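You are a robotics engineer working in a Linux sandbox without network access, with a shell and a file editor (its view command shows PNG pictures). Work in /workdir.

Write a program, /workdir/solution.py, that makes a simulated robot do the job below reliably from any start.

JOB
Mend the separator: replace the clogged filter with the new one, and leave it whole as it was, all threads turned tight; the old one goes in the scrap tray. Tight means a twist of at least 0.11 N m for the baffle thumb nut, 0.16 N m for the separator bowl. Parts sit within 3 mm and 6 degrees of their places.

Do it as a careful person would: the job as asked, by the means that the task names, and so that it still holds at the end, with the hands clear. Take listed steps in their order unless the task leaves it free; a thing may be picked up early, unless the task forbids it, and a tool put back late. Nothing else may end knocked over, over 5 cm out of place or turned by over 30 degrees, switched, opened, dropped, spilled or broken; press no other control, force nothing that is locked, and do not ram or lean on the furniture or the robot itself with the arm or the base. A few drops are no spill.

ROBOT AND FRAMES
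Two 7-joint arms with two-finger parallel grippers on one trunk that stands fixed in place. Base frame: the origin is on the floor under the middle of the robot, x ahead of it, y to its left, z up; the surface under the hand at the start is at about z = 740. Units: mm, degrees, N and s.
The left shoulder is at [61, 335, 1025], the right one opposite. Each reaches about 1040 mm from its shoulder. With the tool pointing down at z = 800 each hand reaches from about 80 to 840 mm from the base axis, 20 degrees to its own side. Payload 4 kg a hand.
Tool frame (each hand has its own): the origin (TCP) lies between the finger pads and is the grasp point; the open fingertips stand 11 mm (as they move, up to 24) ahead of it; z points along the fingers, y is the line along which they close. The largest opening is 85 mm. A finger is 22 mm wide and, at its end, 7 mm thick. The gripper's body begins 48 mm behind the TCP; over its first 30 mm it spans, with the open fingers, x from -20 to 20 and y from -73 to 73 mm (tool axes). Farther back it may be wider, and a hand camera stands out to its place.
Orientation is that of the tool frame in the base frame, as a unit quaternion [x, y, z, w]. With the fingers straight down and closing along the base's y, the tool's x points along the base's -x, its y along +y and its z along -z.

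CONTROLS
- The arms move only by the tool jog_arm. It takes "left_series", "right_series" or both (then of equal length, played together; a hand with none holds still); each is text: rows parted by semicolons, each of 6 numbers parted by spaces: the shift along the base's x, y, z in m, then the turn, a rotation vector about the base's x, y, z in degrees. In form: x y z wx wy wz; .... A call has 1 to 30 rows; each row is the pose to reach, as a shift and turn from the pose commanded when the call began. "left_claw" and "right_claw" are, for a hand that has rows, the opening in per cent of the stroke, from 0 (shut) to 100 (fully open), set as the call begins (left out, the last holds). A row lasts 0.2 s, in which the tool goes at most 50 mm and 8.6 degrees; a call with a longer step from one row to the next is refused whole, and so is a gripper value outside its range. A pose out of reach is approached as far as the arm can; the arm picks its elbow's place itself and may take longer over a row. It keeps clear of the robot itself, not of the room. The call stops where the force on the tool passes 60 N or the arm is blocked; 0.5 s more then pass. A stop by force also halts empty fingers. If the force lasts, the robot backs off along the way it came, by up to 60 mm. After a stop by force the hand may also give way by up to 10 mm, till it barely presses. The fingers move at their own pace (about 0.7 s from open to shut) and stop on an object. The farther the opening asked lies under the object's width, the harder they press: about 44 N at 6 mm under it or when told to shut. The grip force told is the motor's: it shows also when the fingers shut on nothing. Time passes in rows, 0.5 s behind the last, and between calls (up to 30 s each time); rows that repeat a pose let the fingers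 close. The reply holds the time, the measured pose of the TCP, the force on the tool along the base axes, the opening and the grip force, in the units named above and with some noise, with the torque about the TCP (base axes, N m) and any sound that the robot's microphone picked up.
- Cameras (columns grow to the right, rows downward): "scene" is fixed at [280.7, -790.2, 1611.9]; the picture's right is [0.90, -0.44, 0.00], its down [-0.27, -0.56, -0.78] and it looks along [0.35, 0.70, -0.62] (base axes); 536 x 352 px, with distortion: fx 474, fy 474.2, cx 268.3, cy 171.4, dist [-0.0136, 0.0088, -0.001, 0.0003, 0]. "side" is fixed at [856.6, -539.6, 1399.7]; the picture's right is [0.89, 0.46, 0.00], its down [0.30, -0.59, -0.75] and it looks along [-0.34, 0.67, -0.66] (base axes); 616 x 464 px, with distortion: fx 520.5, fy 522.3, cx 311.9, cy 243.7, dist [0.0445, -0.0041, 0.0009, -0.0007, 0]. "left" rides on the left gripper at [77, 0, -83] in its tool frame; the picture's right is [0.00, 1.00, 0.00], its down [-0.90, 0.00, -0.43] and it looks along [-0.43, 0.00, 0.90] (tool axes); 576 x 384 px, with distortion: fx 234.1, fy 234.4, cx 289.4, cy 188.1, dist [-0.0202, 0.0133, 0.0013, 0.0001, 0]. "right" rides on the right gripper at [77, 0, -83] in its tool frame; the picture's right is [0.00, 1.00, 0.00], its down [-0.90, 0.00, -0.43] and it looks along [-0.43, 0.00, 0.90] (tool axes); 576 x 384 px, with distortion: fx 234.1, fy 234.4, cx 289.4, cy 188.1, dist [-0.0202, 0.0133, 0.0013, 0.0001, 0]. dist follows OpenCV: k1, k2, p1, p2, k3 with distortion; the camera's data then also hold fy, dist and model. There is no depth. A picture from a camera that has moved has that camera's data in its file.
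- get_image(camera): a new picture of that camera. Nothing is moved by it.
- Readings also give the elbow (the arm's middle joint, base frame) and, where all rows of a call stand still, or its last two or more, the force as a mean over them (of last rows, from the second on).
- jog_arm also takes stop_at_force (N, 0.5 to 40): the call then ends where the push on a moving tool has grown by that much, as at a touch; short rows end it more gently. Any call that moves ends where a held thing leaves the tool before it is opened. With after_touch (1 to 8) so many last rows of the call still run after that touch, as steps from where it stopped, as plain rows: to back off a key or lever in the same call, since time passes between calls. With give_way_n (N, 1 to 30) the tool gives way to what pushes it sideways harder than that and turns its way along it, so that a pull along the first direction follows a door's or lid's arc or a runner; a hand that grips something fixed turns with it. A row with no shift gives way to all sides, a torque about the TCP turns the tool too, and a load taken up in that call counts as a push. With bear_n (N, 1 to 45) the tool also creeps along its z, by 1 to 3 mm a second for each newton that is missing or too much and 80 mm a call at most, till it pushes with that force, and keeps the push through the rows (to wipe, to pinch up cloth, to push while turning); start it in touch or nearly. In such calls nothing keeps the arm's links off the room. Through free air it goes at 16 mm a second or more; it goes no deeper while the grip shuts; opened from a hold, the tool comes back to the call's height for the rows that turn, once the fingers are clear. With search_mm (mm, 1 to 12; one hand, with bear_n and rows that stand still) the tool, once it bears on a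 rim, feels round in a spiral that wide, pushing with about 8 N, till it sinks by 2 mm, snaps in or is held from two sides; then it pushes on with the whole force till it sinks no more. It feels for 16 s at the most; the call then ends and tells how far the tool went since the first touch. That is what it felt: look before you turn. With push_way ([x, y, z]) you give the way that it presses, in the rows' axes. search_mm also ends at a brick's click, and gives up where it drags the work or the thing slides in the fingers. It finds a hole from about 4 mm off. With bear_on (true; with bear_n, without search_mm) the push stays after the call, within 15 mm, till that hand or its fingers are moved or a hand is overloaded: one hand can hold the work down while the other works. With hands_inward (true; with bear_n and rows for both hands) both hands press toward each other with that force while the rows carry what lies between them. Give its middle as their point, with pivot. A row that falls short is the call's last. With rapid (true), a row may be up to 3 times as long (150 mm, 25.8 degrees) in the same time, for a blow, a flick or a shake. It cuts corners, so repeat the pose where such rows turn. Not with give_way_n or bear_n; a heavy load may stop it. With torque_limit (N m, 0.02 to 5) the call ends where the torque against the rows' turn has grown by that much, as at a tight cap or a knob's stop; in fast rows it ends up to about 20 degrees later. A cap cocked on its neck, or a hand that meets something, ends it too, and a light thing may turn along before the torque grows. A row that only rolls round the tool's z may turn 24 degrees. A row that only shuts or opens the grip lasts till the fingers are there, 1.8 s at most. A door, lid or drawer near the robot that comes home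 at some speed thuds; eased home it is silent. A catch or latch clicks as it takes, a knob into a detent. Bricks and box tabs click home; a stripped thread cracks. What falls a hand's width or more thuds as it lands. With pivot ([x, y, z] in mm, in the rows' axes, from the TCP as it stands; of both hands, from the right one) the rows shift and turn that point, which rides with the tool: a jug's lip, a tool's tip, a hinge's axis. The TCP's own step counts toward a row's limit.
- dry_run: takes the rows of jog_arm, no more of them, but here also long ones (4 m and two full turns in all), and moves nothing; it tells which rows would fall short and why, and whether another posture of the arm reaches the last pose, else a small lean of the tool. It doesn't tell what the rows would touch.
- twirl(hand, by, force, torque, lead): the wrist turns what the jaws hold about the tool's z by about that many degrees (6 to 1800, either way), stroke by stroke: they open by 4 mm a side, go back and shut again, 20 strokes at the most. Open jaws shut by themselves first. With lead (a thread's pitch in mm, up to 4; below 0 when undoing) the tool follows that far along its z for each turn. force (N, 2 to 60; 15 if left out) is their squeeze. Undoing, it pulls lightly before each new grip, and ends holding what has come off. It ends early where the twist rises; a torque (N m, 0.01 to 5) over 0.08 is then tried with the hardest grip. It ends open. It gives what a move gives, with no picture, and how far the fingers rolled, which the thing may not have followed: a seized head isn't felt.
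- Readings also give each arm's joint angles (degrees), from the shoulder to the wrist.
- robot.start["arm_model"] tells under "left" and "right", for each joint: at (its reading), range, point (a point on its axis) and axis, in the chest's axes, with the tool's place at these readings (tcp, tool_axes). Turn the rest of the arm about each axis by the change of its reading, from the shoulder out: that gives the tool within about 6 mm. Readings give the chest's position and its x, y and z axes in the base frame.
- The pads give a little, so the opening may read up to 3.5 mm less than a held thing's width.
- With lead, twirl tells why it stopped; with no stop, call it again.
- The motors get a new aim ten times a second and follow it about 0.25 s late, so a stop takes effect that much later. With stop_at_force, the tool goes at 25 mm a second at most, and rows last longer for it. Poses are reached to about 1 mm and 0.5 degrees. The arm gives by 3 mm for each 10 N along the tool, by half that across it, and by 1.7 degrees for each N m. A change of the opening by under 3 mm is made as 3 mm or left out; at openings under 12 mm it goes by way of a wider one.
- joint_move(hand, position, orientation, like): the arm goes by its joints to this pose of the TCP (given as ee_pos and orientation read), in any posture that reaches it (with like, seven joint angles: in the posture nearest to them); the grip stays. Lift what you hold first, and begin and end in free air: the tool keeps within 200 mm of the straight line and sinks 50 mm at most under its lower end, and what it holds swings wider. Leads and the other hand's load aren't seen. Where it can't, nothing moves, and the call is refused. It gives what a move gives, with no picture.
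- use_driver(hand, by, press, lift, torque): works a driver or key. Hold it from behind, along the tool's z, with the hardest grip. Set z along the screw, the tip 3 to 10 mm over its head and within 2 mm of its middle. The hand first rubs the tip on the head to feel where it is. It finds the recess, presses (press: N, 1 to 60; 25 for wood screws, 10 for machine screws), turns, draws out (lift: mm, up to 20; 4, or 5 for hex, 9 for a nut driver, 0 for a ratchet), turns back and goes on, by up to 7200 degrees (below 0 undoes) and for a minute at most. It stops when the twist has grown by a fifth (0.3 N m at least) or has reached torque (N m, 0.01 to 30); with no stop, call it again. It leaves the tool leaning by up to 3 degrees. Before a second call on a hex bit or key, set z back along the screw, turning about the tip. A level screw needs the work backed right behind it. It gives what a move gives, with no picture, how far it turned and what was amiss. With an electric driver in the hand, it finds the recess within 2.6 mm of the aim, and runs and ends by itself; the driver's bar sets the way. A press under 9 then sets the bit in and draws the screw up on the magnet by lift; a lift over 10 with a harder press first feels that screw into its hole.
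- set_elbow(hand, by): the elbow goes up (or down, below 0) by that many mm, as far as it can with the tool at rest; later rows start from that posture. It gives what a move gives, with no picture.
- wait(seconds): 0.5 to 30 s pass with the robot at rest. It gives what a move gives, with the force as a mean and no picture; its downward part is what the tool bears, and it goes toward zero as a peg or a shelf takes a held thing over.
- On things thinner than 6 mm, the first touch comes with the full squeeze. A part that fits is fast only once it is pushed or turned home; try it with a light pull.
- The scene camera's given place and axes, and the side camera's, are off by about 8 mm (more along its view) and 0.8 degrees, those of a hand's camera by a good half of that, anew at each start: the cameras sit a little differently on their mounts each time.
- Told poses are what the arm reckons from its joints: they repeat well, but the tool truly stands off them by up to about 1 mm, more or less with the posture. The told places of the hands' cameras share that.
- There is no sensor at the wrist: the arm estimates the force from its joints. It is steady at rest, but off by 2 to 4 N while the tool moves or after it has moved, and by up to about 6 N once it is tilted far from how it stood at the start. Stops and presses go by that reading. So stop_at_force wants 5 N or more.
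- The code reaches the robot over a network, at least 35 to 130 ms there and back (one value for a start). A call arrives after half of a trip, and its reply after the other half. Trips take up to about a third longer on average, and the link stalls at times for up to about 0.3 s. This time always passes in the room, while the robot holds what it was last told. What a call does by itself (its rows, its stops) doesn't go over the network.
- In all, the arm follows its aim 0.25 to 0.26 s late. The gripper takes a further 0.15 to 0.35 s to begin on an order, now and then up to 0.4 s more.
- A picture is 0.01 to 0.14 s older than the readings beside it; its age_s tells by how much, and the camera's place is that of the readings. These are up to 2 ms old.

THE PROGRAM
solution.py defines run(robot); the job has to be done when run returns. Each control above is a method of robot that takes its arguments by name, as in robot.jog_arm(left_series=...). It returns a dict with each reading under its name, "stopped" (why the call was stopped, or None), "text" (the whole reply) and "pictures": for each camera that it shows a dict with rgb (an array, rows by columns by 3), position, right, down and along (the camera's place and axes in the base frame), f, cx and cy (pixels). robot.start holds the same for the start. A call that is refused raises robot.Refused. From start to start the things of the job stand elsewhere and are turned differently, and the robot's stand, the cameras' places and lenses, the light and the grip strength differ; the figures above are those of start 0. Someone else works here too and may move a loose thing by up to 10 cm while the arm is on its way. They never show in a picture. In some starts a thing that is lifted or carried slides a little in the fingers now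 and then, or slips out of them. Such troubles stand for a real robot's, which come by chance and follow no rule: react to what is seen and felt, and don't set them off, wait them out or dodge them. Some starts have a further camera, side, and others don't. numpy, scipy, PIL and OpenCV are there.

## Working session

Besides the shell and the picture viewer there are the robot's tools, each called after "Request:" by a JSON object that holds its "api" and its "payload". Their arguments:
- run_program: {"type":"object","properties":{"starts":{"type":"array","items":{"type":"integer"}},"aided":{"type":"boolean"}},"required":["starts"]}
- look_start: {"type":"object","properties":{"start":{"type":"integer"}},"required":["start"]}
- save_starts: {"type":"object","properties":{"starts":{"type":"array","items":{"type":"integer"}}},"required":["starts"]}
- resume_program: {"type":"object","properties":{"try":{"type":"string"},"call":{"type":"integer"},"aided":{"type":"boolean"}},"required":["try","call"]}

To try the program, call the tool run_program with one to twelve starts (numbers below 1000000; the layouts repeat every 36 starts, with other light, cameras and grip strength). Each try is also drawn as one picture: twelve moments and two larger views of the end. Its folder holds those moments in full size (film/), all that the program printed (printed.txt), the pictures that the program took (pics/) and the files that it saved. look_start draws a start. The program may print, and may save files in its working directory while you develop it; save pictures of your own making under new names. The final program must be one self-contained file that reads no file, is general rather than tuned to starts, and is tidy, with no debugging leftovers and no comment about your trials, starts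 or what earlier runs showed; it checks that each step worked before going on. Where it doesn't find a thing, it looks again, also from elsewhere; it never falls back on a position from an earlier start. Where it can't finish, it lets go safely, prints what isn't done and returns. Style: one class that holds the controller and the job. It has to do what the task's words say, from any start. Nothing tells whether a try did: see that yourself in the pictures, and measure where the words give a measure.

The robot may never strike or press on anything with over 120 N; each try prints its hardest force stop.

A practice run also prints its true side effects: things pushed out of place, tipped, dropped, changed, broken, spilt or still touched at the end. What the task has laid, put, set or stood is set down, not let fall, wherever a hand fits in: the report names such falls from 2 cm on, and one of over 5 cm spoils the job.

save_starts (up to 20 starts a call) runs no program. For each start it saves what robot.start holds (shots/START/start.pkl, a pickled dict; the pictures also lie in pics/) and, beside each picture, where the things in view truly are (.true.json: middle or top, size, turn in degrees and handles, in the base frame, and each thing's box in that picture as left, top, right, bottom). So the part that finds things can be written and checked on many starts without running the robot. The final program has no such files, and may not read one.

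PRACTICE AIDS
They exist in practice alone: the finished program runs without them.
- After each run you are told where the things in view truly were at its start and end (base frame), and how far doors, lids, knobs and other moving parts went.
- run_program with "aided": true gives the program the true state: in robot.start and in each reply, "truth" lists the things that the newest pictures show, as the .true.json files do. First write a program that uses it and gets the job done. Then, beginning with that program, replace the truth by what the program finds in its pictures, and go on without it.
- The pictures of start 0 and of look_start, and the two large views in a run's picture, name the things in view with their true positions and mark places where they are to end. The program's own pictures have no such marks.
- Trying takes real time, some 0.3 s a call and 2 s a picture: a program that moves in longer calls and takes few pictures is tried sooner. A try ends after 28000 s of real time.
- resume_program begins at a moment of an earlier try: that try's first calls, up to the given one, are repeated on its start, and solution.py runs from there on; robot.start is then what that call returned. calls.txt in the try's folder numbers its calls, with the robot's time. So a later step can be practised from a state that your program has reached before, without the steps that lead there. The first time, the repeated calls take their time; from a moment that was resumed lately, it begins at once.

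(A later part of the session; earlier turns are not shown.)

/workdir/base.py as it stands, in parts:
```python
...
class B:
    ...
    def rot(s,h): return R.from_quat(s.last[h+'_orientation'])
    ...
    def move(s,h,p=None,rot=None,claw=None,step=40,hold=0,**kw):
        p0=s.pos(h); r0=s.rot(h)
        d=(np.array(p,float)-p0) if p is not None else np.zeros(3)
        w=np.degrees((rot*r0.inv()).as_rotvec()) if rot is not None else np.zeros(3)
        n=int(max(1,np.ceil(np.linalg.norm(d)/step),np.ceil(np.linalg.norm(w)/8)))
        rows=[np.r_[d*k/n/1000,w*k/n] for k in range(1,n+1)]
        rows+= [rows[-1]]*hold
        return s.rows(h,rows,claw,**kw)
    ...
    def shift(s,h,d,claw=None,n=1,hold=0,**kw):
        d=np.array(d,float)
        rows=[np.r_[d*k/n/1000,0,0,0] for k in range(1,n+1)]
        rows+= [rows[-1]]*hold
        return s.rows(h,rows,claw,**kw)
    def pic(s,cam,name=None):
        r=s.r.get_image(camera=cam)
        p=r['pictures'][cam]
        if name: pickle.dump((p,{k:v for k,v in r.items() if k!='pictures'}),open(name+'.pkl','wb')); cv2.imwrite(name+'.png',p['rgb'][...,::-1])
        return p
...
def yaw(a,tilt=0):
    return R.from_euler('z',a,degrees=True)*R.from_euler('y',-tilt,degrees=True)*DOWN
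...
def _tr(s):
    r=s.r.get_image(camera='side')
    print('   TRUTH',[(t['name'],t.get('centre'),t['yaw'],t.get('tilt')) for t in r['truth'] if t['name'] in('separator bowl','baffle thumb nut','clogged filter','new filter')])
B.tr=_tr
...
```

```bash
cd /workdir; d=$(ls -d runs/* | tail -1); echo $d; cat $d/printed.txt | sed -e 's/ j \[[^]]*\]//' -e "s/('new filter[^)]*), //" -e 's/ q \[[^]]*\]//' -e 's/stop None \[\]//' -e 's/jog_arm//' -e "s/baffle thumb //; s/separator //; s/clogged filter/old/" | cut -c1-220 ; cd $d; tail -3 calls.txt
```

```text
runs/009_start0
 t 2.4 pos [664.9, -49.8, 900.0] F [-0.8, 0.1, 0.1] T [-0.03, -0.12, -0.01] gap 59.1 0.0 
settled t 6.6 pos [665.2, -50.5, 821.5] F [-0.1, 1.7, -0.5] T [-0.36, 0.0, 0.06] gap 59.1 0.0 
 t 11.9 pos [665.1, -49.3, 821.7] F [0.4, 0.7, 0.3] T [-0.19, 0.15, -0.07] gap 59.1 0.0 
 t 13.1 pos [665.0, -49.6, 821.6] F [0.7, 0.7, 0.9] T [-0.13, 0.22, 0.05] gap 40.0 36.4 
 t 18.4 pos [665.3, -50.2, 823.1] F [-0.6, 1.3, 0.1] T [-0.34, -0.19, -0.04] gap 40.0 36.2 
   TRUTH [('nut', [665.0, -50.0, 826.0], -89.0, 0), ('bowl', [665.0, -50.0, 821.0], -150.0, 0), ('old', [665.0, -50.0, 807.0], -89.0, 0)]
 t 19.7 pos [665.3, -50.1, 823.1] F [-1.3, 1.2, 0.4] T [-0.26, -0.18, -0.05] gap 49.7 0.1 
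 t 25.0 pos [664.8, -49.5, 823.4] F [-1.1, 0.6, 1.4] T [-0.12, -0.17, 0.0] gap 49.7 0.0 
 t 26.1 pos [665.0, -49.8, 823.1] F [-0.6, 1.4, 1.2] T [-0.28, -0.06, -0.1] gap 40.0 33.2 
 t 31.6 pos [664.9, -50.0, 824.6] F [-0.4, 0.9, 2.5] T [-0.26, 0.12, 0.05] gap 40.0 34.1 
   TRUTH [('nut', [665.0, -50.0, 826.0], -89.0, 0), ('bowl', [665.0, -50.0, 822.0], 150.0, 0), ('old', [665.0, -50.0, 807.0], -89.0, 0)]
 t 32.9 pos [664.8, -49.9, 824.6] F [-0.3, 1.3, 0.3] T [-0.16, 0.12, -0.05] gap 49.9 0.0 
 t 38.3 pos [665.1, -49.4, 824.4] F [-0.8, 0.5, -1.6] T [-0.08, -0.06, 0.05] gap 49.7 0.1 
 t 40.0 pos [665.0, -49.9, 824.3] F [0.4, 2.0, -1.8] T [0.0, -0.11, -0.02] gap 40.0 34.0 
 t 45.3 pos [665.5, -50.0, 825.4] F [-1.6, 0.7, 0.5] T [-0.01, -0.16, 0.0] gap 40.0 34.3 
   TRUTH [('nut', [665.0, -50.0, 826.0], -89.0, 0), ('bowl', [665.0, -50.0, 823.0], 90.0, 0), ('old', [665.0, -50.0, 807.0], -89.0, 0)]
 t 46.6 pos [665.4, -50.0, 825.4] F [-1.7, 0.2, 0.2] T [-0.04, -0.26, 0.05] gap 49.7 0.1 
 t 51.9 pos [665.0, -49.7, 825.6] F [-1.3, 0.2, -1.0] T [-0.06, -0.1, -0.07] gap 49.9 0.1 
 t 53.6 pos [665.1, -50.0, 825.1] F [-1.0, -0.1, -0.8] T [-0.04, -0.13, -0.04] gap 40.0 33.7 
 t 58.9 pos [665.5, -50.1, 826.0] F [-1.9, 0.5, -0.8] T [-0.08, -0.16, 0.06] gap 40.0 33.9 
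   TRUTH [('nut', [665.0, -50.0, 826.0], -90.0, 0), ('bowl', [665.0, -50.0, 824.0], 30.0, 0), ('old', [665.0, -50.0, 807.0], -90.0, 0)]
 t 60.2 pos [665.5, -50.0, 825.9] F [-1.3, 0.5, -1.0] T [-0.05, -0.21, 0.06] gap 49.7 0.1 
 t 65.7 pos [664.7, -49.7, 826.7] F [-0.2, 1.1, -0.4] T [-0.17, 0.05, 0.0] gap 49.7 0.1 
 t 66.8 pos [664.8, -49.7, 826.4] F [-0.7, 1.2, -0.7] T [-0.22, -0.04, 0.05] gap 40.0 33.8 
 t 72.1 pos [665.2, -49.9, 827.3] F [0.3, 2.0, -0.8] T [-0.31, 0.03, 0.07] gap 40.0 33.4 
   TRUTH [('nut', [665.0, -50.0, 826.0], -90.0, 0), ('bowl', [665.0, -50.0, 825.0], -29.0, 0), ('old', [665.0, -50.0, 807.0], -90.0, 0)]
 t 73.3 pos [664.8, -49.9, 835.9] F [-0.4, 1.7, -2.0] T [-0.36, -0.04, -0.13] gap 40.0 34.2 
   TRUTH [('nut', [665.0, -50.0, 826.0], -90.0, 0), ('bowl', [665.0, -50.0, 834.0], -29.0, 0), ('old', [665.0, -50.0, 807.0], -90.0, 0)]
 t 74.5 pos [664.8, -49.6, 881.0] F [0.3, -0.1, -1.0] T [-0.05, 0.03, 0.02] gap 40.0 33.5 
   TRUTH [('nut', [665.0, -50.0, 826.0], -90.0, 0), ('bowl', [664.0, -49.0, 878.0], -29.0, 0), ('old', [665.0, -50.0, 807.0], -90.0, 0)]
 t 76.1 pos [590.0, -170.9, 880.5] F [2.0, 1.1, 0.5] T [-0.2, 0.33, 0.03] gap 40.0 33.9 
 t 77.4 pos [590.0, -169.1, 792.8] F [-1.3, 0.3, 0.9] T [0.04, -0.25, 0.03] gap 40.0 34.1 
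 t 79.3 pos [591.0, -169.2, 785.5] F [-1.6, -0.1, 2.0] T [-0.04, -0.21, 0.06] gap 40.0 34.0 stop stopped in row 7 (right hand): the force on the tool changed by as much as was asked; the commanded pose now lies on the ro
    TEXT: ["stopped in row 7 (right hand): the force on the tool changed by as much as was asked; the commanded pose now lies on the row's line, as far along as the tool got"]
   TRUTH [('nut', [665.0, -50.0, 826.0], -90.0, 0), ('bowl', [591.0, -169.0, 783.0], -29.0, 0), ('old', [665.0, -50.0, 807.0], -90.0, 0)]
 t 80.6 pos [590.9, -169.2, 785.4] F [-1.8, 0.0, 1.9] T [-0.04, -0.25, 0.05] gap 59.6 0.1 
 t 82.0 pos [589.4, -169.7, 885.4] F [-0.8, 1.2, -0.4] T [-0.15, -0.12, -0.03] gap 59.6 0.0 
 t 83.3 pos [665.3, -51.0, 884.4] F [-1.0, 0.6, -0.8] T [-0.06, -0.14, -0.08] gap 42.8 0.0 
settled t 87.3 pos [664.9, -49.5, 844.7] F [-1.0, 2.4, -0.8] T [-0.4, -0.19, -0.07] gap 42.8 0.1 
 t 92.6 pos [665.3, -50.0, 845.1] F [-0.7, 1.6, -0.3] T [-0.4, -0.08, 0.04] gap 42.8 0.1 
 t 94.5 pos [665.0, -49.5, 844.9] F [-0.8, 1.1, -0.7] T [-0.31, -0.03, 0.01] gap 26.0 33.8 
 t 99.9 pos [665.5, -50.2, 846.3] F [1.0, 2.0, -0.2] T [-0.19, 0.01, -0.07] gap 26.0 34.2 
   TRUTH [('nut', [665.0, -50.0, 827.0], -149.0, 0), ('bowl', [591.0, -169.0, 783.0], -29.0, 0), ('old', [665.0, -50.0, 807.0], -89.0, 0)]
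 t 101.2 pos [665.3, -50.1, 846.3] F [0.5, 1.7, -0.1] T [-0.22, 0.07, -0.03] gap 36.1 0.0 
 t 106.5 pos [665.1, -49.8, 846.1] F [0.0, 1.7, -0.2] T [-0.29, 0.09, -0.12] gap 36.1 0.0 
 t 107.9 pos [665.5, -49.3, 846.4] F [-0.1, 1.2, 1.5] T [-0.22, -0.05, -0.02] gap 26.0 34.0 
 t 113.2 pos [666.0, -50.1, 847.5] F [1.2, 0.7, 2.6] T [-0.17, -0.1, 0.08] gap 26.0 34.3 
   TRUTH [('nut', [665.0, -50.0, 828.0], 151.0, 0), ('bowl', [591.0, -169.0, 783.0], -29.0, 0), ('old', [665.0, -50.0, 807.0], -89.0, 0)]
 t 114.5 pos [665.4, -49.8, 846.7] F [-1.8, 1.2, 0.7] T [-0.09, -0.1, -0.06] gap 36.1 0.0 
 t 119.8 pos [665.3, -49.8, 847.2] F [-0.9, 0.5, 0.0] T [-0.15, -0.13, 0.05] gap 36.1 0.0 
 t 121.0 pos [665.2, -49.9, 846.9] F [-0.1, 0.6, -0.2] T [-0.19, -0.01, -0.06] gap 26.0 34.2 
 t 126.4 pos [665.4, -50.0, 848.1] F [-1.5, 0.6, 0.5] T [-0.21, -0.16, -0.02] gap 26.0 34.2 
   TRUTH [('nut', [665.0, -50.0, 829.0], 90.0, 0), ('bowl', [591.0, -169.0, 783.0], -29.0, 0), ('old', [665.0, -50.0, 807.0], -89.0, 0)]
 t 127.6 pos [665.4, -49.9, 848.2] F [-1.6, 0.4, 0.5] T [-0.18, -0.12, -0.04] gap 36.1 0.1 
 t 133.2 pos [664.9, -49.8, 847.7] F [-0.4, 1.4, 1.1] T [-0.16, -0.09, -0.05] gap 36.1 0.0 
 t 134.4 pos [665.1, -50.0, 847.9] F [-0.1, 1.4, 0.9] T [-0.15, -0.09, -0.08] gap 26.0 34.4 
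 t 139.8 pos [665.3, -49.9, 848.6] F [-0.2, 2.9, 0.1] T [-0.54, 0.05, -0.04] gap 26.0 33.5 
   TRUTH [('nut', [665.0, -50.0, 830.0], 30.0, 0), ('bowl', [591.0, -169.0, 783.0], -29.0, 0), ('old', [665.0, -50.0, 807.0], -89.0, 0)]
 t 141.1 pos [665.3, -50.0, 848.6] F [-0.1, 2.8, 0.3] T [-0.56, 0.03, -0.03] gap 36.1 0.1 
 t 146.4 pos [665.5, -49.7, 848.6] F [0.2, 1.0, -0.6] T [-0.27, -0.04, 0.01] gap 36.1 0.1 
 t 147.6 pos [665.1, -49.4, 848.4] F [0.4, 1.2, -0.4] T [-0.17, 0.17, -0.07] gap 26.0 33.8 
 t 152.9 pos [665.3, -50.0, 850.0] F [-0.9, 1.1, -0.4] T [-0.23, -0.15, -0.02] gap 26.0 34.0 
   TRUTH [('nut', [665.0, -50.0, 831.0], -29.0, 0), ('bowl', [591.0, -169.0, 783.0], -29.0, 0), ('old', [665.0, -50.0, 807.0], -89.0, 0)]
 t 154.4 pos [665.2, -49.9, 850.1] F [-1.0, 0.8, -0.5] T [-0.19, -0.19, -0.01] gap 36.1 0.0 
 t 159.8 pos [665.3, -49.8, 850.2] F [-1.5, -0.1, -0.1] T [-0.03, -0.14, 0.01] gap 36.1 0.1 
 t 161.1 pos [665.2, -49.5, 850.0] F [-1.6, 0.3, 0.1] T [-0.06, -0.18, 0.0] gap 26.0 33.9 
 t 166.5 pos [665.0, -50.0, 851.2] F [-0.4, 1.8, -0.7] T [-0.37, -0.06, 0.02] gap 26.0 34.0 
   TRUTH [('nut', [665.0, -50.0, 832.0], -89.0, 0), ('bowl', [591.0, -169.0, 783.0], -29.0, 0), ('old', [665.0, -50.0, 807.0], -89.0, 0)]
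 t 167.7 pos [665.0, -50.0, 851.2] F [-0.5, 1.8, -0.6] T [-0.36, -0.11, 0.0] gap 36.1 0.2 
 t 173.2 pos [665.2, -49.9, 850.8] F [-0.5, 1.1, 0.2] T [-0.15, 0.03, 0.07] gap 36.1 0.1 
 t 174.6 pos [665.0, -49.9, 851.0] F [-0.9, 1.0, -0.2] T [-0.16, -0.06, 0.02] gap 26.0 34.1 
 t 179.9 pos [665.0, -49.6, 851.9] F [-1.0, -0.1, 0.9] T [-0.25, 0.06, -0.03] gap 26.0 34.3 
   TRUTH [('nut', [665.0, -50.0, 833.0], -149.0, 0), ('bowl', [591.0, -169.0, 783.0], -29.0, 0), ('old', [665.0, -50.0, 807.0], -89.0, 0)]
 t 181.2 pos [665.0, -49.8, 851.9] F [-0.8, 0.2, 0.5] T [-0.2, -0.04, -0.05] gap 36.1 0.0 
 t 186.6 pos [665.4, -49.5, 851.8] F [0.0, 0.5, 0.2] T [-0.15, 0.02, 0.08] gap 36.1 0.1 
 t 187.8 pos [665.3, -49.5, 851.9] F [0.0, 0.2, 0.5] T [-0.1, 0.01, 0.11] gap 26.0 33.6 
 t 193.2 pos [665.4, -49.8, 853.6] F [-2.2, 0.6, -1.5] T [-0.15, -0.33, -0.07] gap 26.0 33.8 
   TRUTH [('nut', [665.0, -50.0, 834.0], 151.0, 0), ('bowl', [591.0, -169.0, 783.0], -29.0, 0), ('old', [665.0, -50.0, 807.0], -89.0, 0)]
 t 194.3 pos [665.8, -49.4, 861.4] F [-2.1, 0.7, -1.3] T [-0.16, -0.24, -0.09] gap 26.0 34.1 
   TRUTH [('nut', [665.0, -49.0, 842.0], 151.0, 0), ('bowl', [591.0, -169.0, 783.0], -29.0, 0), ('old', [665.0, -50.0, 807.0], -89.0, 0)]
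 t 195.5 pos [665.2, -49.6, 876.5] F [-0.5, 0.7, -1.5] T [-0.16, -0.1, -0.1] gap 26.0 33.9 
   TRUTH [('nut', [665.0, -49.0, 858.0], 151.0, 0), ('bowl', [591.0, -169.0, 783.0], -29.0, 0), ('old', [665.0, -50.0, 807.0], -89.0, 0)]
 t 198.1 pos [590.5, -259.3, 875.8] F [-1.0, 0.4, -0.2] T [-0.11, -0.16, 0.0] gap 26.0 34.0 
 t 200.0 pos [589.7, -260.9, 781.4] F [-1.6, 2.2, 0.7] T [-0.37, -0.23, -0.05] gap 26.0 33.9 
 t 201.8 pos [590.2, -260.7, 772.8] F [-0.8, 1.8, 2.4] T [-0.34, -0.1, 0.03] gap 26.0 34.3 stop stopped in row 6 (right hand): the force on the tool changed by as much as was asked; the commanded pose now lies on the row
    TEXT: ["stopped in row 6 (right hand): the force on the tool changed by as much as was asked; the commanded pose now lies on the row's line, as far along as the tool got"]
   TRUTH [('nut', [590.0, -260.0, 754.0], 151.0, 1), ('bowl', [591.0, -169.0, 783.0], -29.0, 0), ('old', [665.0, -50.0, 807.0], -89.0, 0)]
 t 203.1 pos [590.2, -260.7, 772.8] F [-0.6, 1.7, 1.8] T [-0.33, -0.07, 0.03] gap 44.9 0.1 
 t 204.4 pos [589.3, -259.8, 885.1] F [-0.7, 2.4, -0.5] T [-0.41, -0.05, 0.02] gap 44.9 0.1 
 t 206.3 pos [665.8, -50.4, 884.8] F [-0.3, -0.2, -0.6] T [-0.08, -0.1, 0.08] gap 42.1 0.1 
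settled t 208.9 pos [665.2, -49.8, 825.4] F [-0.9, -0.2, -1.0] T [0.01, -0.2, -0.05] gap 42.1 0.1 
 t 210.6 pos [665.2, -49.7, 825.4] F [-0.8, 0.0, -0.8] T [-0.03, -0.19, -0.06] gap 22.1 43.7 
 t 212.0 pos [665.2, -50.4, 870.2] F [-1.5, 0.8, -1.1] T [-0.15, -0.09, -0.04] gap 22.1 44.0 
   TRUTH [('nut', [590.0, -261.0, 754.0], 151.0, 0), ('bowl', [591.0, -169.0, 783.0], -29.0, 0), ('old', [665.0, -50.0, 852.0], -89.0, 0)]
 t 213.4 pos [569.9, 39.9, 870.7] F [-0.6, 1.1, 0.0] T [-0.27, -0.03, -0.02] gap 22.1 43.9 
 t 214.6 pos [570.0, 40.4, 786.6] F [0.5, 1.9, 0.3] T [-0.26, 0.13, 0.08] gap 22.1 43.8 
 t 216.6 pos [570.3, 40.8, 779.5] F [-0.6, 2.3, 0.9] T [-0.42, -0.06, 0.03] gap 22.1 43.7 stop stopped in row 7 (right hand): the force on the tool changed by as much as was asked; the commanded pose now lies on the row'
    TEXT: ["stopped in row 7 (right hand): the force on the tool changed by as much as was asked; the commanded pose now lies on the row's line, as far along as the tool got"]
   TRUTH [('nut', [590.0, -261.0, 754.0], 151.0, 0), ('bowl', [591.0, -169.0, 783.0], -29.0, 0), ('old', [570.0, 41.0, 761.0], -89.0, 0)]
 t 218.1 pos [570.3, 40.9, 779.5] F [-0.4, 2.6, 0.6] T [-0.45, -0.05, 0.02] gap 44.9 0.1 
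 t 219.3 pos [569.7, 39.8, 885.7] F [-2.7, 1.8, -0.5] T [-0.32, -0.38, 0.02] gap 44.9 0.0 
 t 221.1 pos [693.0, -163.9, 864.0] F [0.0, 2.0, 0.7] T [-0.16, 0.03, -0.03] gap 44.9 0.1 
settled t 225.5 pos [692.6, -164.1, 778.6] F [-1.3, 0.1, 0.7] T [-0.12, -0.27, 0.02] gap 44.9 0.0 
 t 227.4 pos [692.7, -163.9, 778.6] F [-1.3, 0.1, 0.8] T [-0.11, -0.28, 0.01] gap 22.1 44.2 
 t 228.6 pos [692.9, -163.5, 872.9] F [0.1, 1.3, -1.1] T [-0.19, -0.04, -0.05] gap 22.1 44.2 
 t 229.9 pos [665.4, -50.2, 871.3] F [0.3, 2.1, -0.4] T [-0.31, 0.11, 0.08] gap 22.1 44.5 
   TRUTH [('nut', [590.0, -261.0, 754.0], 151.0, 0), ('bowl', [591.0, -169.0, 783.0], -29.0, 0), ('old', [570.0, 41.0, 761.0], -89.0, 0)]
119 229.9 s jog_arm
120 230.0 s get_image
121 230.1 s get_image
```

```bash
cd /workdir; cat > flt.sh <<'E'
sed -e 's/ j \[[^]]*\]//' -e 's/ q \[[^]]*\]//' -e 's/stop None \[\]//' -e 's/jog_arm//' -e "s/baffle thumb //; s/separator //; s/('clogged filter[^)]*)//; s/new filter/new/" -e '/TEXT: ..stopped in row/d' -e 's/the force on the tool changed.*/force/' | cut -c1-220
E
cat > exp.py <<'E'
def run(robot):
    b=B(robot)
    h='right'
    S=np.array([665.,-50,0]); Z=lambda z:np.array([0,0,z])
    PB=np.array([591.,-169,0]); PN=np.array([590.,-261,0]); F=np.array([693.,-164,0]); T=np.array([665.,180,0])
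    b.settle(h,S+Z(868),yaw(0))
    b.shift(h,[0,0,-50],n=25,stop_at_force=6); b.tr(); b.pic(h,'a1')
    b.grip(h,40)
    b.move(h,S+Z(880),yaw(0)); b.tr()
    b.move(h,PN+Z(880),yaw(0))
    b.settle(h,PN+Z(773.5),yaw(0))
    b.grip(h,0)
    b.move(h,PN+Z(870),yaw(0))
    b.settle(h,S+Z(862),yaw(0)); b.pic(h,'a2'); b.tr()
    b.shift(h,[0,0,-16],n=16,stop_at_force=6); b.tr(); b.pic(h,'a3')
    for i in range(6):
        b.roll(h,300,dz=-1.25*300/360,step=23); b.tr()
        b.grip(h,36)
        b.roll(h,-300,step=23)
        b.grip(h,20)
    print('SLOW')
    b.roll(h,300,dz=-1.25*300/360,step=4*3,torque_limit=0.15); b.tr()
E
cat base.py exp.py > solution.py
```

```text
(no output)
```

Request:
{"api": "resume_program", "payload": {"try": "009_start0", "call": 121, "aided": true}}

```text
start 0: the program ran to its end; ended at 343 s after 58 calls; force stops 0; side effects: trap nut is still touched; picture: runs/010_start0/film.png
truly, at the start (base frame, mm): new filter middle [693.0, -164.0, 761.0], turned 58.0 degrees; baffle thumb nut middle [665.0, -50.0, 826.0], turned -90.0 degrees; separator bowl middle [665.0, -50.0, 820.0], turned -90.0 degrees; clogged filter middle [665.0, -50.0, 807.0], turned -90.0 degrees; trap scrap top [665.0, 180.0, 752.0], turned -90.0 degrees; scrap tray middle [665.0, 180.0, 759.0], turned -90.0 degrees; separator head middle [665.0, -50.0, 790.0], turned -90.0 degrees; separator project board middle [655.0, -50.0, 752.0], turned -90.0 degrees
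truly, at the end (base frame, mm): new filter middle [665.0, -50.0, 807.0], turned 57.0 degrees; baffle thumb nut middle [665.0, -49.0, 826.0], turned -149.0 degrees; separator bowl middle [591.0, -169.0, 783.0], turned -29.0 degrees; clogged filter middle [570.0, 41.0, 761.0], turned -89.0 degrees; trap scrap top [665.0, 180.0, 752.0], turned -90.0 degrees; separator head middle [665.0, -49.0, 790.0], turned -90.0 degrees; separator project board middle [655.0, -50.0, 752.0], turned -90.0 degrees; scrap tray middle [665.0, 180.0, 759.0], turned -90.0 degrees; separator leaflet middle [933.0, -10.0, 873.0], turned -86.0 degrees
, 848.4] q [0.0, 1.0, 0.001, 0.004] F [-0.2, 0.8, 1.3] T [-0.2, 0.07, 0.01] gap 26.0 33.9 j [9.3, 68.0, -55.2, 45.0, 50.2, 83.4, 134.9] stop None []
jog_arm t 315.7 pos [665.0, -49.9, 847.9] q [-0.498, 0.867, 0.002, 0.004] F [-1.6, 0.4, 0.6] T [-0.21, -0.1, 0.06] gap 26.0 34.2 j [41.2, 64.8, 52.7, 47.7, -46.9, 82.8, -125.2] stop None []
   TRUTH [('new filter', [666.0, -49.0, 807.0], 57.0, 1), ('baffle thumb nut', [665.0, -49.0, 829.0], 91.0, 1), ('separator bowl', [591.0, -169.0, 783.0], -29.0, 0), ('clogged filter', [570.0, 41.0, 761.0], -89.0, 0)]
jog_arm t 317.0 pos [665.0, -49.7, 848.0] q [-0.499, 0.867, 0.001, 0.004] F [-1.6, 0.8, 0.3] T [-0.14, -0.14, 0.09] gap 36.1 0.1 j [41.2, 64.8, 52.6, 47.6, -46.8, 82.8, -125.2] stop None []
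jog_arm t 322.4 pos [663.7, -49.6, 846.9] q [0.0, 1.0, 0.0, 0.003] F [-1.5, 1.0, -0.1] T [-0.18, -0.13, -0.07] gap 36.1 0.0 j [9.4, 68.0, -55.0, 45.1, 50.1, 83.3, 134.9] stop None []
jog_arm t 323.8 pos [664.3, -49.9, 848.0] q [0.001, 1.0, 0.001, 0.003] F [-1.8, 0.9, -0.4] T [-0.24, -0.22, -0.04] gap 26.0 33.6 j [9.3, 67.9, -54.9, 45.2, 50.0, 83.1, 134.8] stop None []
jog_arm t 329.1 pos [664.7, -49.5, 847.0] q [-0.5, 0.866, 0.0, 0.003] F [0.6, -1.6, -0.7] T [0.01, 0.01, -0.02] gap 26.0 34.0 j [41.3, 64.9, 52.5, 47.5, -46.5, 82.8, -125.2] stop None []
   TRUTH [('new filter', [666.0, -49.0, 807.0], 57.0, 1), ('baffle thumb nut', [665.0, -49.0, 828.0], 151.0, 1), ('separator bowl', [591.0, -169.0, 783.0], -29.0, 0), ('clogged filter', [570.0, 41.0, 761.0], -89.0, 0)]
jog_arm t 330.4 pos [664.9, -49.6, 847.0] q [-0.501, 0.866, 0.001, 0.003] F [0.1, -1.2, -0.9] T [0.08, 0.04, 0.03] gap 36.1 0.0 j [41.1, 64.9, 52.3, 47.2, -46.4, 83.0, -125.2] stop None []
jog_arm t 335.9 pos [664.6, -50.3, 846.8] q [-0.001, 1.0, 0.001, 0.004] F [-0.5, 0.9, -0.6] T [-0.19, -0.04, 0.08] gap 36.1 0.1 j [9.6, 67.5, -53.0, 45.3, 48.3, 82.4, 135.5] stop None []
jog_arm t 337.5 pos [664.5, -50.1, 846.7] q [-0.001, 1.0, 0.001, 0.004] F [-0.5, 0.8, -0.5] T [-0.16, -0.04, 0.1] gap 26.0 33.7 j [9.7, 67.4, -52.9, 45.3, 48.3, 82.4, 135.5] stop None []
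SLOW
jog_arm t 343.1 pos [664.5, -49.8, 845.7] q [-0.499, 0.867, 0.001, 0.004] F [0.5, 0.7, 0.4] T [-0.16, 0.09, -0.02] gap 26.0 33.5 j [25.8, 59.2, 3.3, 46.5, -3.2, 74.0, -143.4] stop None []
   TRUTH [('new filter', [665.0, -50.0, 807.0], 57.0, 0), ('baffle thumb nut', [665.0, -49.0, 826.0], -149.0, 0), ('separator bowl', [591.0, -169.0, 783.0], -29.0, 0), ('clogged filter', [570.0, 41.0, 761.0], -89.0, 0)]
```

```bash
cd /workdir; d=$(ls -d runs/* | tail -1); echo $d; cat $d/printed.txt | sh flt.sh; tail -3 $d/calls.txt
```

```text
runs/010_start0
settled t 231.7 pos [664.8, -49.9, 868.3] F [0.2, 2.3, 0.9] T [-0.32, 0.05, 0.09] gap 22.1 44.0 
 t 237.2 pos [664.8, -49.7, 824.8] F [-1.9, 0.0, 2.4] T [-0.24, -0.23, -0.06] gap 22.1 43.8 stop stopped in row 25 (right hand): force
   TRUTH [('new', [665.0, -50.0, 807.0], 58.0, 0), ('nut', [590.0, -261.0, 754.0], 151.0, 0), ('bowl', [591.0, -169.0, 783.0], -29.0, 0), ]
 t 238.8 pos [664.8, -49.7, 824.8] F [-1.7, -0.1, 1.7] T [-0.21, -0.22, -0.05] gap 39.6 0.1 
 t 240.0 pos [664.9, -50.4, 880.0] F [-1.2, 1.5, -1.1] T [-0.13, -0.11, 0.01] gap 39.6 0.0 
   TRUTH [('new', [665.0, -50.0, 807.0], 58.0, 0), ('nut', [590.0, -261.0, 754.0], 151.0, 0), ('bowl', [591.0, -169.0, 783.0], -29.0, 0), ]
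 t 241.9 pos [589.6, -260.7, 880.6] F [0.7, 1.2, -0.8] T [-0.11, 0.09, 0.04] gap 39.6 0.1 
settled t 246.2 pos [590.5, -261.4, 772.6] F [-1.0, 2.5, 1.6] T [-0.4, -0.02, 0.03] gap 39.6 0.1 
 t 247.6 pos [590.3, -261.3, 773.5] F [-0.8, 2.2, 0.8] T [-0.3, -0.02, 0.01] gap 26.0 43.9 
 t 248.9 pos [590.0, -261.3, 869.9] F [-0.8, 2.1, 0.4] T [-0.31, -0.09, -0.06] gap 26.0 43.4 
settled t 253.9 pos [665.1, -49.7, 861.9] F [-1.6, 1.2, -1.1] T [-0.2, -0.21, 0.05] gap 26.0 43.8 
   TRUTH [('new', [665.0, -50.0, 807.0], 58.0, 0), ('nut', [665.0, -50.0, 842.0], 151.0, 0), ('bowl', [591.0, -169.0, 783.0], -29.0, 0), ]
 t 257.4 pos [665.1, -49.8, 852.9] F [-2.1, 1.0, 1.1] T [-0.1, -0.31, 0.02] gap 26.0 43.7 stop stopped in row 13 (right hand): force
   TRUTH [('new', [665.0, -50.0, 807.0], 58.0, 0), ('nut', [665.0, -50.0, 833.0], 151.0, 0), ('bowl', [591.0, -169.0, 783.0], -29.0, 0), ]
 t 262.9 pos [664.8, -49.4, 852.0] F [-0.2, 0.6, -1.6] T [-0.29, 0.03, 0.03] gap 26.0 43.5 
   TRUTH [('new', [665.0, -50.0, 807.0], 57.0, 0), ('nut', [665.0, -50.0, 832.0], -149.0, 0), ('bowl', [591.0, -169.0, 783.0], -29.0, 0), ]
 t 264.2 pos [664.8, -49.4, 852.1] F [-0.3, 1.2, -0.9] T [-0.26, 0.02, 0.0] gap 35.6 0.1 
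 t 269.5 pos [664.3, -49.1, 851.2] F [-1.8, 0.2, 0.1] T [-0.17, -0.29, -0.01] gap 35.6 0.1 
 t 270.9 pos [664.4, -49.8, 852.4] F [-2.0, 0.6, -0.2] T [-0.18, -0.3, 0.0] gap 26.0 34.0 
 t 276.2 pos [664.5, -49.2, 851.3] F [-2.2, 0.1, 1.4] T [-0.23, -0.2, -0.03] gap 26.0 33.9 
   TRUTH [('new', [665.0, -49.0, 807.0], 58.0, 1), ('nut', [665.0, -49.0, 832.0], -89.0, 1), ('bowl', [591.0, -169.0, 783.0], -29.0, 0), ]
 t 277.5 pos [664.3, -49.5, 850.2] F [-1.9, 1.6, 0.1] T [-0.26, -0.31, -0.02] gap 36.1 0.0 
 t 282.8 pos [664.4, -49.5, 850.8] F [-0.8, -0.2, 0.0] T [0.04, -0.03, -0.03] gap 36.1 0.0 
 t 284.2 pos [664.4, -49.8, 850.8] F [-0.8, -0.1, 0.1] T [0.05, -0.07, -0.01] gap 26.0 34.0 
 t 289.6 pos [664.9, -50.0, 849.9] F [-0.9, 1.0, 0.2] T [-0.24, -0.08, -0.02] gap 26.0 33.8 
   TRUTH [('new', [666.0, -49.0, 807.0], 57.0, 0), ('nut', [665.0, -49.0, 830.0], -29.0, 0), ('bowl', [591.0, -169.0, 783.0], -29.0, 0), ]
 t 290.7 pos [664.9, -49.9, 849.9] F [-0.9, 1.6, 0.3] T [-0.23, -0.04, 0.02] gap 36.1 0.1 
 t 296.0 pos [664.2, -49.6, 850.1] F [-0.5, 0.3, 0.0] T [0.05, -0.04, 0.01] gap 36.1 0.1 
 t 297.2 pos [664.2, -49.9, 849.8] F [-0.5, 0.0, -0.1] T [0.02, -0.07, 0.0] gap 26.0 33.7 
 t 302.6 pos [664.8, -49.4, 849.1] F [-1.2, 1.7, -0.5] T [-0.27, -0.06, 0.17] gap 26.0 34.4 
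   TRUTH [('new', [666.0, -49.0, 807.0], 57.0, 1), ('nut', [665.0, -49.0, 830.0], 31.0, 1), ('bowl', [591.0, -169.0, 783.0], -29.0, 0), ]
 t 303.9 pos [664.8, -49.5, 849.1] F [-0.8, 2.0, -0.6] T [-0.29, -0.03, 0.16] gap 36.1 0.0 
 t 309.2 pos [664.2, -49.6, 848.5] F [0.1, 1.0, 1.3] T [-0.2, 0.19, 0.0] gap 36.1 0.0 
 t 310.4 pos [664.2, -49.8, 848.4] F [-0.2, 0.8, 1.3] T [-0.2, 0.07, 0.01] gap 26.0 33.9 
 t 315.7 pos [665.0, -49.9, 847.9] F [-1.6, 0.4, 0.6] T [-0.21, -0.1, 0.06] gap 26.0 34.2 
   TRUTH [('new', [666.0, -49.0, 807.0], 57.0, 1), ('nut', [665.0, -49.0, 829.0], 91.0, 1), ('bowl', [591.0, -169.0, 783.0], -29.0, 0), ]
 t 317.0 pos [665.0, -49.7, 848.0] F [-1.6, 0.8, 0.3] T [-0.14, -0.14, 0.09] gap 36.1 0.1 
 t 322.4 pos [663.7, -49.6, 846.9] F [-1.5, 1.0, -0.1] T [-0.18, -0.13, -0.07] gap 36.1 0.0 
 t 323.8 pos [664.3, -49.9, 848.0] F [-1.8, 0.9, -0.4] T [-0.24, -0.22, -0.04] gap 26.0 33.6 
 t 329.1 pos [664.7, -49.5, 847.0] F [0.6, -1.6, -0.7] T [0.01, 0.01, -0.02] gap 26.0 34.0 
   TRUTH [('new', [666.0, -49.0, 807.0], 57.0, 1), ('nut', [665.0, -49.0, 828.0], 151.0, 1), ('bowl', [591.0, -169.0, 783.0], -29.0, 0), ]
 t 330.4 pos [664.9, -49.6, 847.0] F [0.1, -1.2, -0.9] T [0.08, 0.04, 0.03] gap 36.1 0.0 
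 t 335.9 pos [664.6, -50.3, 846.8] F [-0.5, 0.9, -0.6] T [-0.19, -0.04, 0.08] gap 36.1 0.1 
 t 337.5 pos [664.5, -50.1, 846.7] F [-0.5, 0.8, -0.5] T [-0.16, -0.04, 0.1] gap 26.0 33.7 
SLOW
 t 343.1 pos [664.5, -49.8, 845.7] F [0.5, 0.7, 0.4] T [-0.16, 0.09, -0.02] gap 26.0 33.5 
   TRUTH [('new', [665.0, -50.0, 807.0], 57.0, 0), ('nut', [665.0, -49.0, 826.0], -149.0, 0), ('bowl', [591.0, -169.0, 783.0], -29.0, 0), ]
177 337.5 s jog_arm
178 343.1 s jog_arm
179 343.1 s get_image
```

```bash
cd /workdir; cat > exp.py <<'E'
def run(robot):
    b=B(robot)
    h='right'
    b.grip(h,36)
    b.roll(h,-300,step=23)
    b.grip(h,0)
    b.show=lambda *a:None
    tot=0
    for i in range(130):
        a=5
        r=b.roll(h,a,dz=-1.25*a/360*0.5,step=3,hold=0); tot+=a
        q=b.rot(h).apply([-1,0,0])
        s=''
        if i%4==0:
            t=robot.get_image(camera='side')['truth']; s=[(x['yaw'],x['centre'][2]) for x in t if x['name'] in('baffle thumb nut','separator head')]
        extra=[l for l in r['text'].split('\n') if not l.startswith(('clock','left_','right_','chest','right joints'))]
        print(tot,'yaw %.1f'%np.degrees(np.arctan2(q[1],q[0])),'Tz',r[h+'_torque'][2],'Fz',r[h+'_force'][2],s,extra)
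        if tot%300==0:
            b.grip(h,36); b.roll(h,-300,step=23); b.grip(h,0)
E
cat base.py exp.py > solution.py
```

```text
(no output)
```

Request:
{"api": "resume_program", "payload": {"try": "010_start0", "call": 179, "aided": true}}

```text
start 0: the program ran to its end; ended at 498 s after 172 calls; force stops 0; side effects: trap nut is still touched; picture: runs/011_start0/film.png
truly, at the start (base frame, mm): new filter middle [693.0, -164.0, 761.0], turned 58.0 degrees; baffle thumb nut middle [665.0, -50.0, 826.0], turned -90.0 degrees; separator bowl middle [665.0, -50.0, 820.0], turned -90.0 degrees; clogged filter middle [665.0, -50.0, 807.0], turned -90.0 degrees; trap scrap top [665.0, 180.0, 752.0], turned -90.0 degrees; scrap tray middle [665.0, 180.0, 759.0], turned -90.0 degrees; separator head middle [665.0, -50.0, 790.0], turned -90.0 degrees; separator project board middle [655.0, -50.0, 752.0], turned -90.0 degrees
truly, at the end (base frame, mm): new filter middle [665.0, -50.0, 807.0], turned 51.0 degrees; baffle thumb nut middle [665.0, -50.0, 826.0], turned 108.0 degrees; separator bowl middle [591.0, -169.0, 783.0], turned -29.0 degrees; clogged filter middle [570.0, 41.0, 761.0], turned -89.0 degrees; trap scrap top [665.0, 180.0, 752.0], turned -90.0 degrees; separator head middle [665.0, -50.0, 790.0], turned -91.0 degrees; separator project board middle [655.0, -50.0, 752.0], turned -90.0 degrees; scrap tray middle [665.0, 180.0, 759.0], turned -90.0 degrees; separator leaflet middle [933.0, -10.0, 873.0], turned -86.0 degrees
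8  []
355 yaw -7.5 Tz 0.25 Fz -0.4  []
360 yaw -12.4 Tz 0.09 Fz 0.5  []
365 yaw -17.0 Tz 0.34 Fz 0.6 [(119.0, 826.0), (-91.0, 790.0)] []
370 yaw -21.8 Tz 0.54 Fz 0.2  []
375 yaw -26.8 Tz 0.34 Fz 0.2  []
380 yaw -32.2 Tz 0.36 Fz 0.6  []
385 yaw -37.2 Tz 0.24 Fz 0.5 [(118.0, 826.0), (-91.0, 790.0)] []
390 yaw -42.3 Tz 0.13 Fz 0.5  []
395 yaw -47.1 Tz 0.35 Fz -0.2  []
400 yaw -51.8 Tz 0.49 Fz 0.0  []
405 yaw -56.9 Tz 0.42 Fz -0.7 [(117.0, 826.0), (-91.0, 790.0)] []
410 yaw -62.0 Tz 0.43 Fz -0.3  []
415 yaw -67.2 Tz 0.31 Fz 0.4  []
420 yaw -72.5 Tz 0.11 Fz -0.2  []
425 yaw -77.0 Tz 0.27 Fz 0.1 [(116.0, 826.0), (-91.0, 790.0)] []
430 yaw -81.8 Tz 0.38 Fz 0.9  []
435 yaw -86.9 Tz 0.46 Fz 0.3  []
440 yaw -91.9 Tz 0.31 Fz -0.1  []
445 yaw -97.2 Tz 0.14 Fz 0.2 [(115.0, 826.0), (-91.0, 790.0)] []
450 yaw -102.6 Tz 0.17 Fz -1.0  []
455 yaw -107.5 Tz 0.22 Fz 0.1  []
460 yaw -112.0 Tz 0.33 Fz 0.4  []
465 yaw -116.9 Tz 0.5 Fz -0.2 [(114.0, 826.0), (-91.0, 790.0)] []
470 yaw -122.1 Tz 0.36 Fz -0.5  []
475 yaw -127.3 Tz 0.34 Fz -1.4  []
480 yaw -132.5 Tz 0.21 Fz -1.6  []
485 yaw -137.5 Tz 0.03 Fz 0.5 [(114.0, 826.0), (-91.0, 790.0)] []
490 yaw -142.1 Tz 0.28 Fz -0.2  []
495 yaw -146.6 Tz 0.57 Fz -0.9  []
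500 yaw -151.8 Tz 0.37 Fz 0.4  []
505 yaw -157.2 Tz 0.38 Fz 0.4 [(113.0, 826.0), (-91.0, 790.0)] []
510 yaw -162.4 Tz 0.25 Fz -0.5  []
515 yaw -167.7 Tz 0.03 Fz -1.4  []
520 yaw -172.1 Tz 0.25 Fz 0.8  []
525 yaw -176.7 Tz 0.5 Fz 1.4 [(112.0, 828.0), (-91.0, 792.0)] []
530 yaw 177.8 Tz 0.32 Fz 1.2  []
535 yaw 173.0 Tz 0.34 Fz 1.1  []
540 yaw 167.5 Tz 0.27 Fz 0.8  []
545 yaw 162.5 Tz 0.14 Fz -0.1 [(111.0, 828.0), (-91.0, 792.0)] []
550 yaw 157.6 Tz 0.26 Fz -1.2  []
555 yaw 153.3 Tz 0.41 Fz -1.6  []
560 yaw 148.3 Tz 0.38 Fz -0.8  []
565 yaw 143.0 Tz 0.37 Fz -0.2 [(110.0, 827.0), (-91.0, 791.0)] []
570 yaw 137.7 Tz 0.25 Fz -1.5  []
575 yaw 132.5 Tz 0.13 Fz -1.6  []
580 yaw 127.8 Tz 0.23 Fz -0.8  []
585 yaw 123.2 Tz 0.4 Fz -0.3 [(110.0, 827.0), (-91.0, 791.0)] []
590 yaw 118.4 Tz 0.51 Fz -0.9  []
595 yaw 112.8 Tz 0.43 Fz -1.2  []
600 yaw 107.7 Tz 0.29 Fz -0.9  []
605 yaw 42.7 Tz 0.2 Fz -0.5 [(109.0, 826.0), (-91.0, 790.0)] []
610 yaw 37.7 Tz 0.16 Fz -0.2  []
615 yaw 32.8 Tz 0.41 Fz -1.4  []
620 yaw 28.2 Tz 0.41 Fz -0.1  []
625 yaw 23.0 Tz 0.41 Fz -0.2 [(108.0, 826.0), (-91.0, 790.0)] []
630 yaw 17.8 Tz 0.41 Fz -0.5  []
635 yaw 13.0 Tz 0.24 Fz 0.1  []
640 yaw 7.6 Tz 0.2 Fz -0.1  []
645 yaw 3.1 Tz 0.35 Fz -0.1 [(108.0, 826.0), (-91.0, 790.0)] []
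650 yaw -1.7 Tz 0.68 Fz -0.4  []
```

```bash
cd /workdir; d=$(ls -d runs/* | tail -1); echo $d; cat $d/printed.txt | sh flt.sh | head -100; tail -3 $d/calls.txt
```

```text
runs/011_start0
 t 341.2 pos [664.5, -49.2, 847.2] F [-0.5, 1.1, 0.0] T [-0.26, -0.03, 0.07] gap 36.1 0.0 
 t 345.4 pos [664.3, -49.6, 846.9] F [-0.8, 0.6, 0.3] T [-0.16, -0.01, -0.03] gap 36.1 0.1 
    TEXT: ['right hand out of reach, approached as far as the arm can: row 6 (row 6: joint 7 at its end (1 is at the shoulder); short by 1.0 mm and 23.0 degrees)']
 t 346.5 pos [664.6, -50.2, 847.2] F [-0.4, 0.5, -0.2] T [-0.19, 0.03, -0.01] gap 25.3 43.3 
5 yaw 42.2 Tz 0.03 Fz 0.1 [(88.0, 827.0), (-90.0, 790.0)] []
10 yaw 37.4 Tz 0.01 Fz -0.3  []
15 yaw 32.5 Tz 0.05 Fz -0.8  []
20 yaw 27.4 Tz -0.13 Fz -0.5  []
25 yaw 22.4 Tz 0.0 Fz -1.2 [(68.0, 827.0), (-91.0, 790.0)] []
30 yaw 17.4 Tz -0.13 Fz -1.7  []
35 yaw 12.2 Tz -0.01 Fz -0.8  []
40 yaw 7.3 Tz 0.13 Fz -0.3  []
45 yaw 2.5 Tz -0.03 Fz 0.0 [(48.0, 827.0), (-91.0, 790.0)] []
50 yaw -2.6 Tz 0.03 Fz 0.5  []
55 yaw -7.6 Tz -0.04 Fz 0.6  []
60 yaw -12.7 Tz -0.05 Fz 0.4  []
65 yaw -17.8 Tz -0.03 Fz 0.4 [(28.0, 827.0), (-91.0, 790.0)] []
70 yaw -22.6 Tz 0.06 Fz 0.4  []
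75 yaw -27.5 Tz 0.17 Fz 0.4  []
80 yaw -32.5 Tz 0.0 Fz -0.2  []
85 yaw -37.7 Tz 0.0 Fz 0.0 [(8.0, 827.0), (-91.0, 790.0)] []
90 yaw -42.5 Tz -0.01 Fz -0.1  []
95 yaw -47.9 Tz 0.07 Fz -0.7  []
100 yaw -52.7 Tz 0.0 Fz -0.2  []
105 yaw -57.5 Tz -0.02 Fz -0.4 [(-12.0, 827.0), (-91.0, 790.0)] []
110 yaw -62.7 Tz 0.08 Fz -0.9  []
115 yaw -67.7 Tz 0.0 Fz -0.8  []
120 yaw -72.4 Tz 0.05 Fz -0.8  []
125 yaw -77.8 Tz 0.0 Fz -2.3 [(-32.0, 827.0), (-91.0, 790.0)] []
130 yaw -82.7 Tz 0.06 Fz -1.9  []
135 yaw -87.6 Tz -0.08 Fz -1.1  []
140 yaw -92.6 Tz -0.04 Fz 1.3  []
145 yaw -97.7 Tz 0.05 Fz 1.1 [(-52.0, 827.0), (-91.0, 791.0)] []
150 yaw -102.7 Tz -0.02 Fz 1.0  []
155 yaw -107.7 Tz -0.04 Fz -0.7  []
160 yaw -112.6 Tz 0.03 Fz -0.5  []
165 yaw -117.3 Tz 0.0 Fz -0.9 [(-72.0, 828.0), (-90.0, 791.0)] []
170 yaw -122.9 Tz -0.07 Fz -0.7  []
175 yaw -127.7 Tz -0.1 Fz -1.2  []
180 yaw -132.7 Tz 0.06 Fz -0.6  []
185 yaw -137.8 Tz -0.02 Fz 0.1 [(-92.0, 827.0), (-90.0, 791.0)] []
190 yaw -142.8 Tz 0.07 Fz -0.1  []
195 yaw -147.6 Tz 0.11 Fz -0.3  []
200 yaw -152.6 Tz 0.0 Fz -1.0  []
205 yaw -157.6 Tz 0.04 Fz 1.0 [(-112.0, 827.0), (-91.0, 791.0)] []
210 yaw -162.6 Tz 0.05 Fz 1.3  []
215 yaw -167.7 Tz -0.01 Fz 0.9  []
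220 yaw -172.5 Tz 0.02 Fz -0.2  []
225 yaw -177.6 Tz 0.01 Fz -1.3 [(-132.0, 827.0), (-90.0, 791.0)] []
230 yaw 177.5 Tz -0.02 Fz -0.5  []
235 yaw 172.4 Tz -0.06 Fz -0.7  []
240 yaw 167.4 Tz 0.05 Fz 0.7  []
245 yaw 162.1 Tz -0.04 Fz 0.7 [(-152.0, 827.0), (-91.0, 791.0)] []
250 yaw 157.2 Tz -0.15 Fz 0.6  []
255 yaw 152.3 Tz -0.06 Fz -0.5  []
260 yaw 147.5 Tz -0.08 Fz -0.8  []
265 yaw 142.3 Tz -0.04 Fz -0.5 [(-172.0, 827.0), (-90.0, 791.0)] []
270 yaw 137.2 Tz 0.0 Fz -0.2  []
275 yaw 132.2 Tz -0.02 Fz -0.1  []
280 yaw 127.2 Tz 0.02 Fz -0.7  []
285 yaw 122.2 Tz 0.06 Fz -1.2 [(168.0, 828.0), (-90.0, 792.0)] []
290 yaw 117.2 Tz -0.01 Fz -0.5  []
295 yaw 112.4 Tz 0.02 Fz -0.8  []
300 yaw 107.4 Tz 0.03 Fz -0.7  []
305 yaw 42.6 Tz 0.15 Fz -0.8 [(149.0, 826.0), (-90.0, 790.0)] []
310 yaw 37.6 Tz 0.05 Fz -0.1  []
315 yaw 32.5 Tz 0.08 Fz 1.7  []
320 yaw 27.7 Tz 0.34 Fz 2.5  []
325 yaw 22.8 Tz 0.3 Fz 2.3 [(129.0, 826.0), (-91.0, 790.0)] []
330 yaw 18.2 Tz 0.49 Fz 0.2  []
335 yaw 13.3 Tz 0.5 Fz 1.0  []
340 yaw 8.0 Tz 0.49 Fz 0.5  []
345 yaw 2.7 Tz 0.41 Fz 0.3 [(120.0, 826.0), (-91.0, 790.0)] []
350 yaw -2.1 Tz 0.28 Fz 0.8  []
355 yaw -7.5 Tz 0.25 Fz -0.4  []
360 yaw -12.4 Tz 0.09 Fz 0.5  []
365 yaw -17.0 Tz 0.34 Fz 0.6 [(119.0, 826.0), (-91.0, 790.0)] []
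370 yaw -21.8 Tz 0.54 Fz 0.2  []
375 yaw -26.8 Tz 0.34 Fz 0.2  []
380 yaw -32.2 Tz 0.36 Fz 0.6  []
385 yaw -37.2 Tz 0.24 Fz 0.5 [(118.0, 826.0), (-91.0, 790.0)] []
390 yaw -42.3 Tz 0.13 Fz 0.5  []
395 yaw -47.1 Tz 0.35 Fz -0.2  []
400 yaw -51.8 Tz 0.49 Fz 0.0  []
405 yaw -56.9 Tz 0.42 Fz -0.7 [(117.0, 826.0), (-91.0, 790.0)] []
410 yaw -62.0 Tz 0.43 Fz -0.3  []
415 yaw -67.2 Tz 0.31 Fz 0.4  []
420 yaw -72.5 Tz 0.11 Fz -0.2  []
425 yaw -77.0 Tz 0.27 Fz 0.1 [(116.0, 826.0), (-91.0, 790.0)] []
430 yaw -81.8 Tz 0.38 Fz 0.9  []
435 yaw -86.9 Tz 0.46 Fz 0.3  []
440 yaw -91.9 Tz 0.31 Fz -0.1  []
445 yaw -97.2 Tz 0.14 Fz 0.2 [(115.0, 826.0), (-91.0, 790.0)] []
450 yaw -102.6 Tz 0.17 Fz -1.0  []
455 yaw -107.5 Tz 0.22 Fz 0.1  []
460 yaw -112.0 Tz 0.33 Fz 0.4  []
465 yaw -116.9 Tz 0.5 Fz -0.2 [(114.0, 826.0), (-91.0, 790.0)] []
470 yaw -122.1 Tz 0.36 Fz -0.5  []
475 yaw -127.3 Tz 0.34 Fz -1.4  []
480 yaw -132.5 Tz 0.21 Fz -1.6  []
349 496.9 s jog_arm
350 496.9 s get_image
351 497.9 s jog_arm
```

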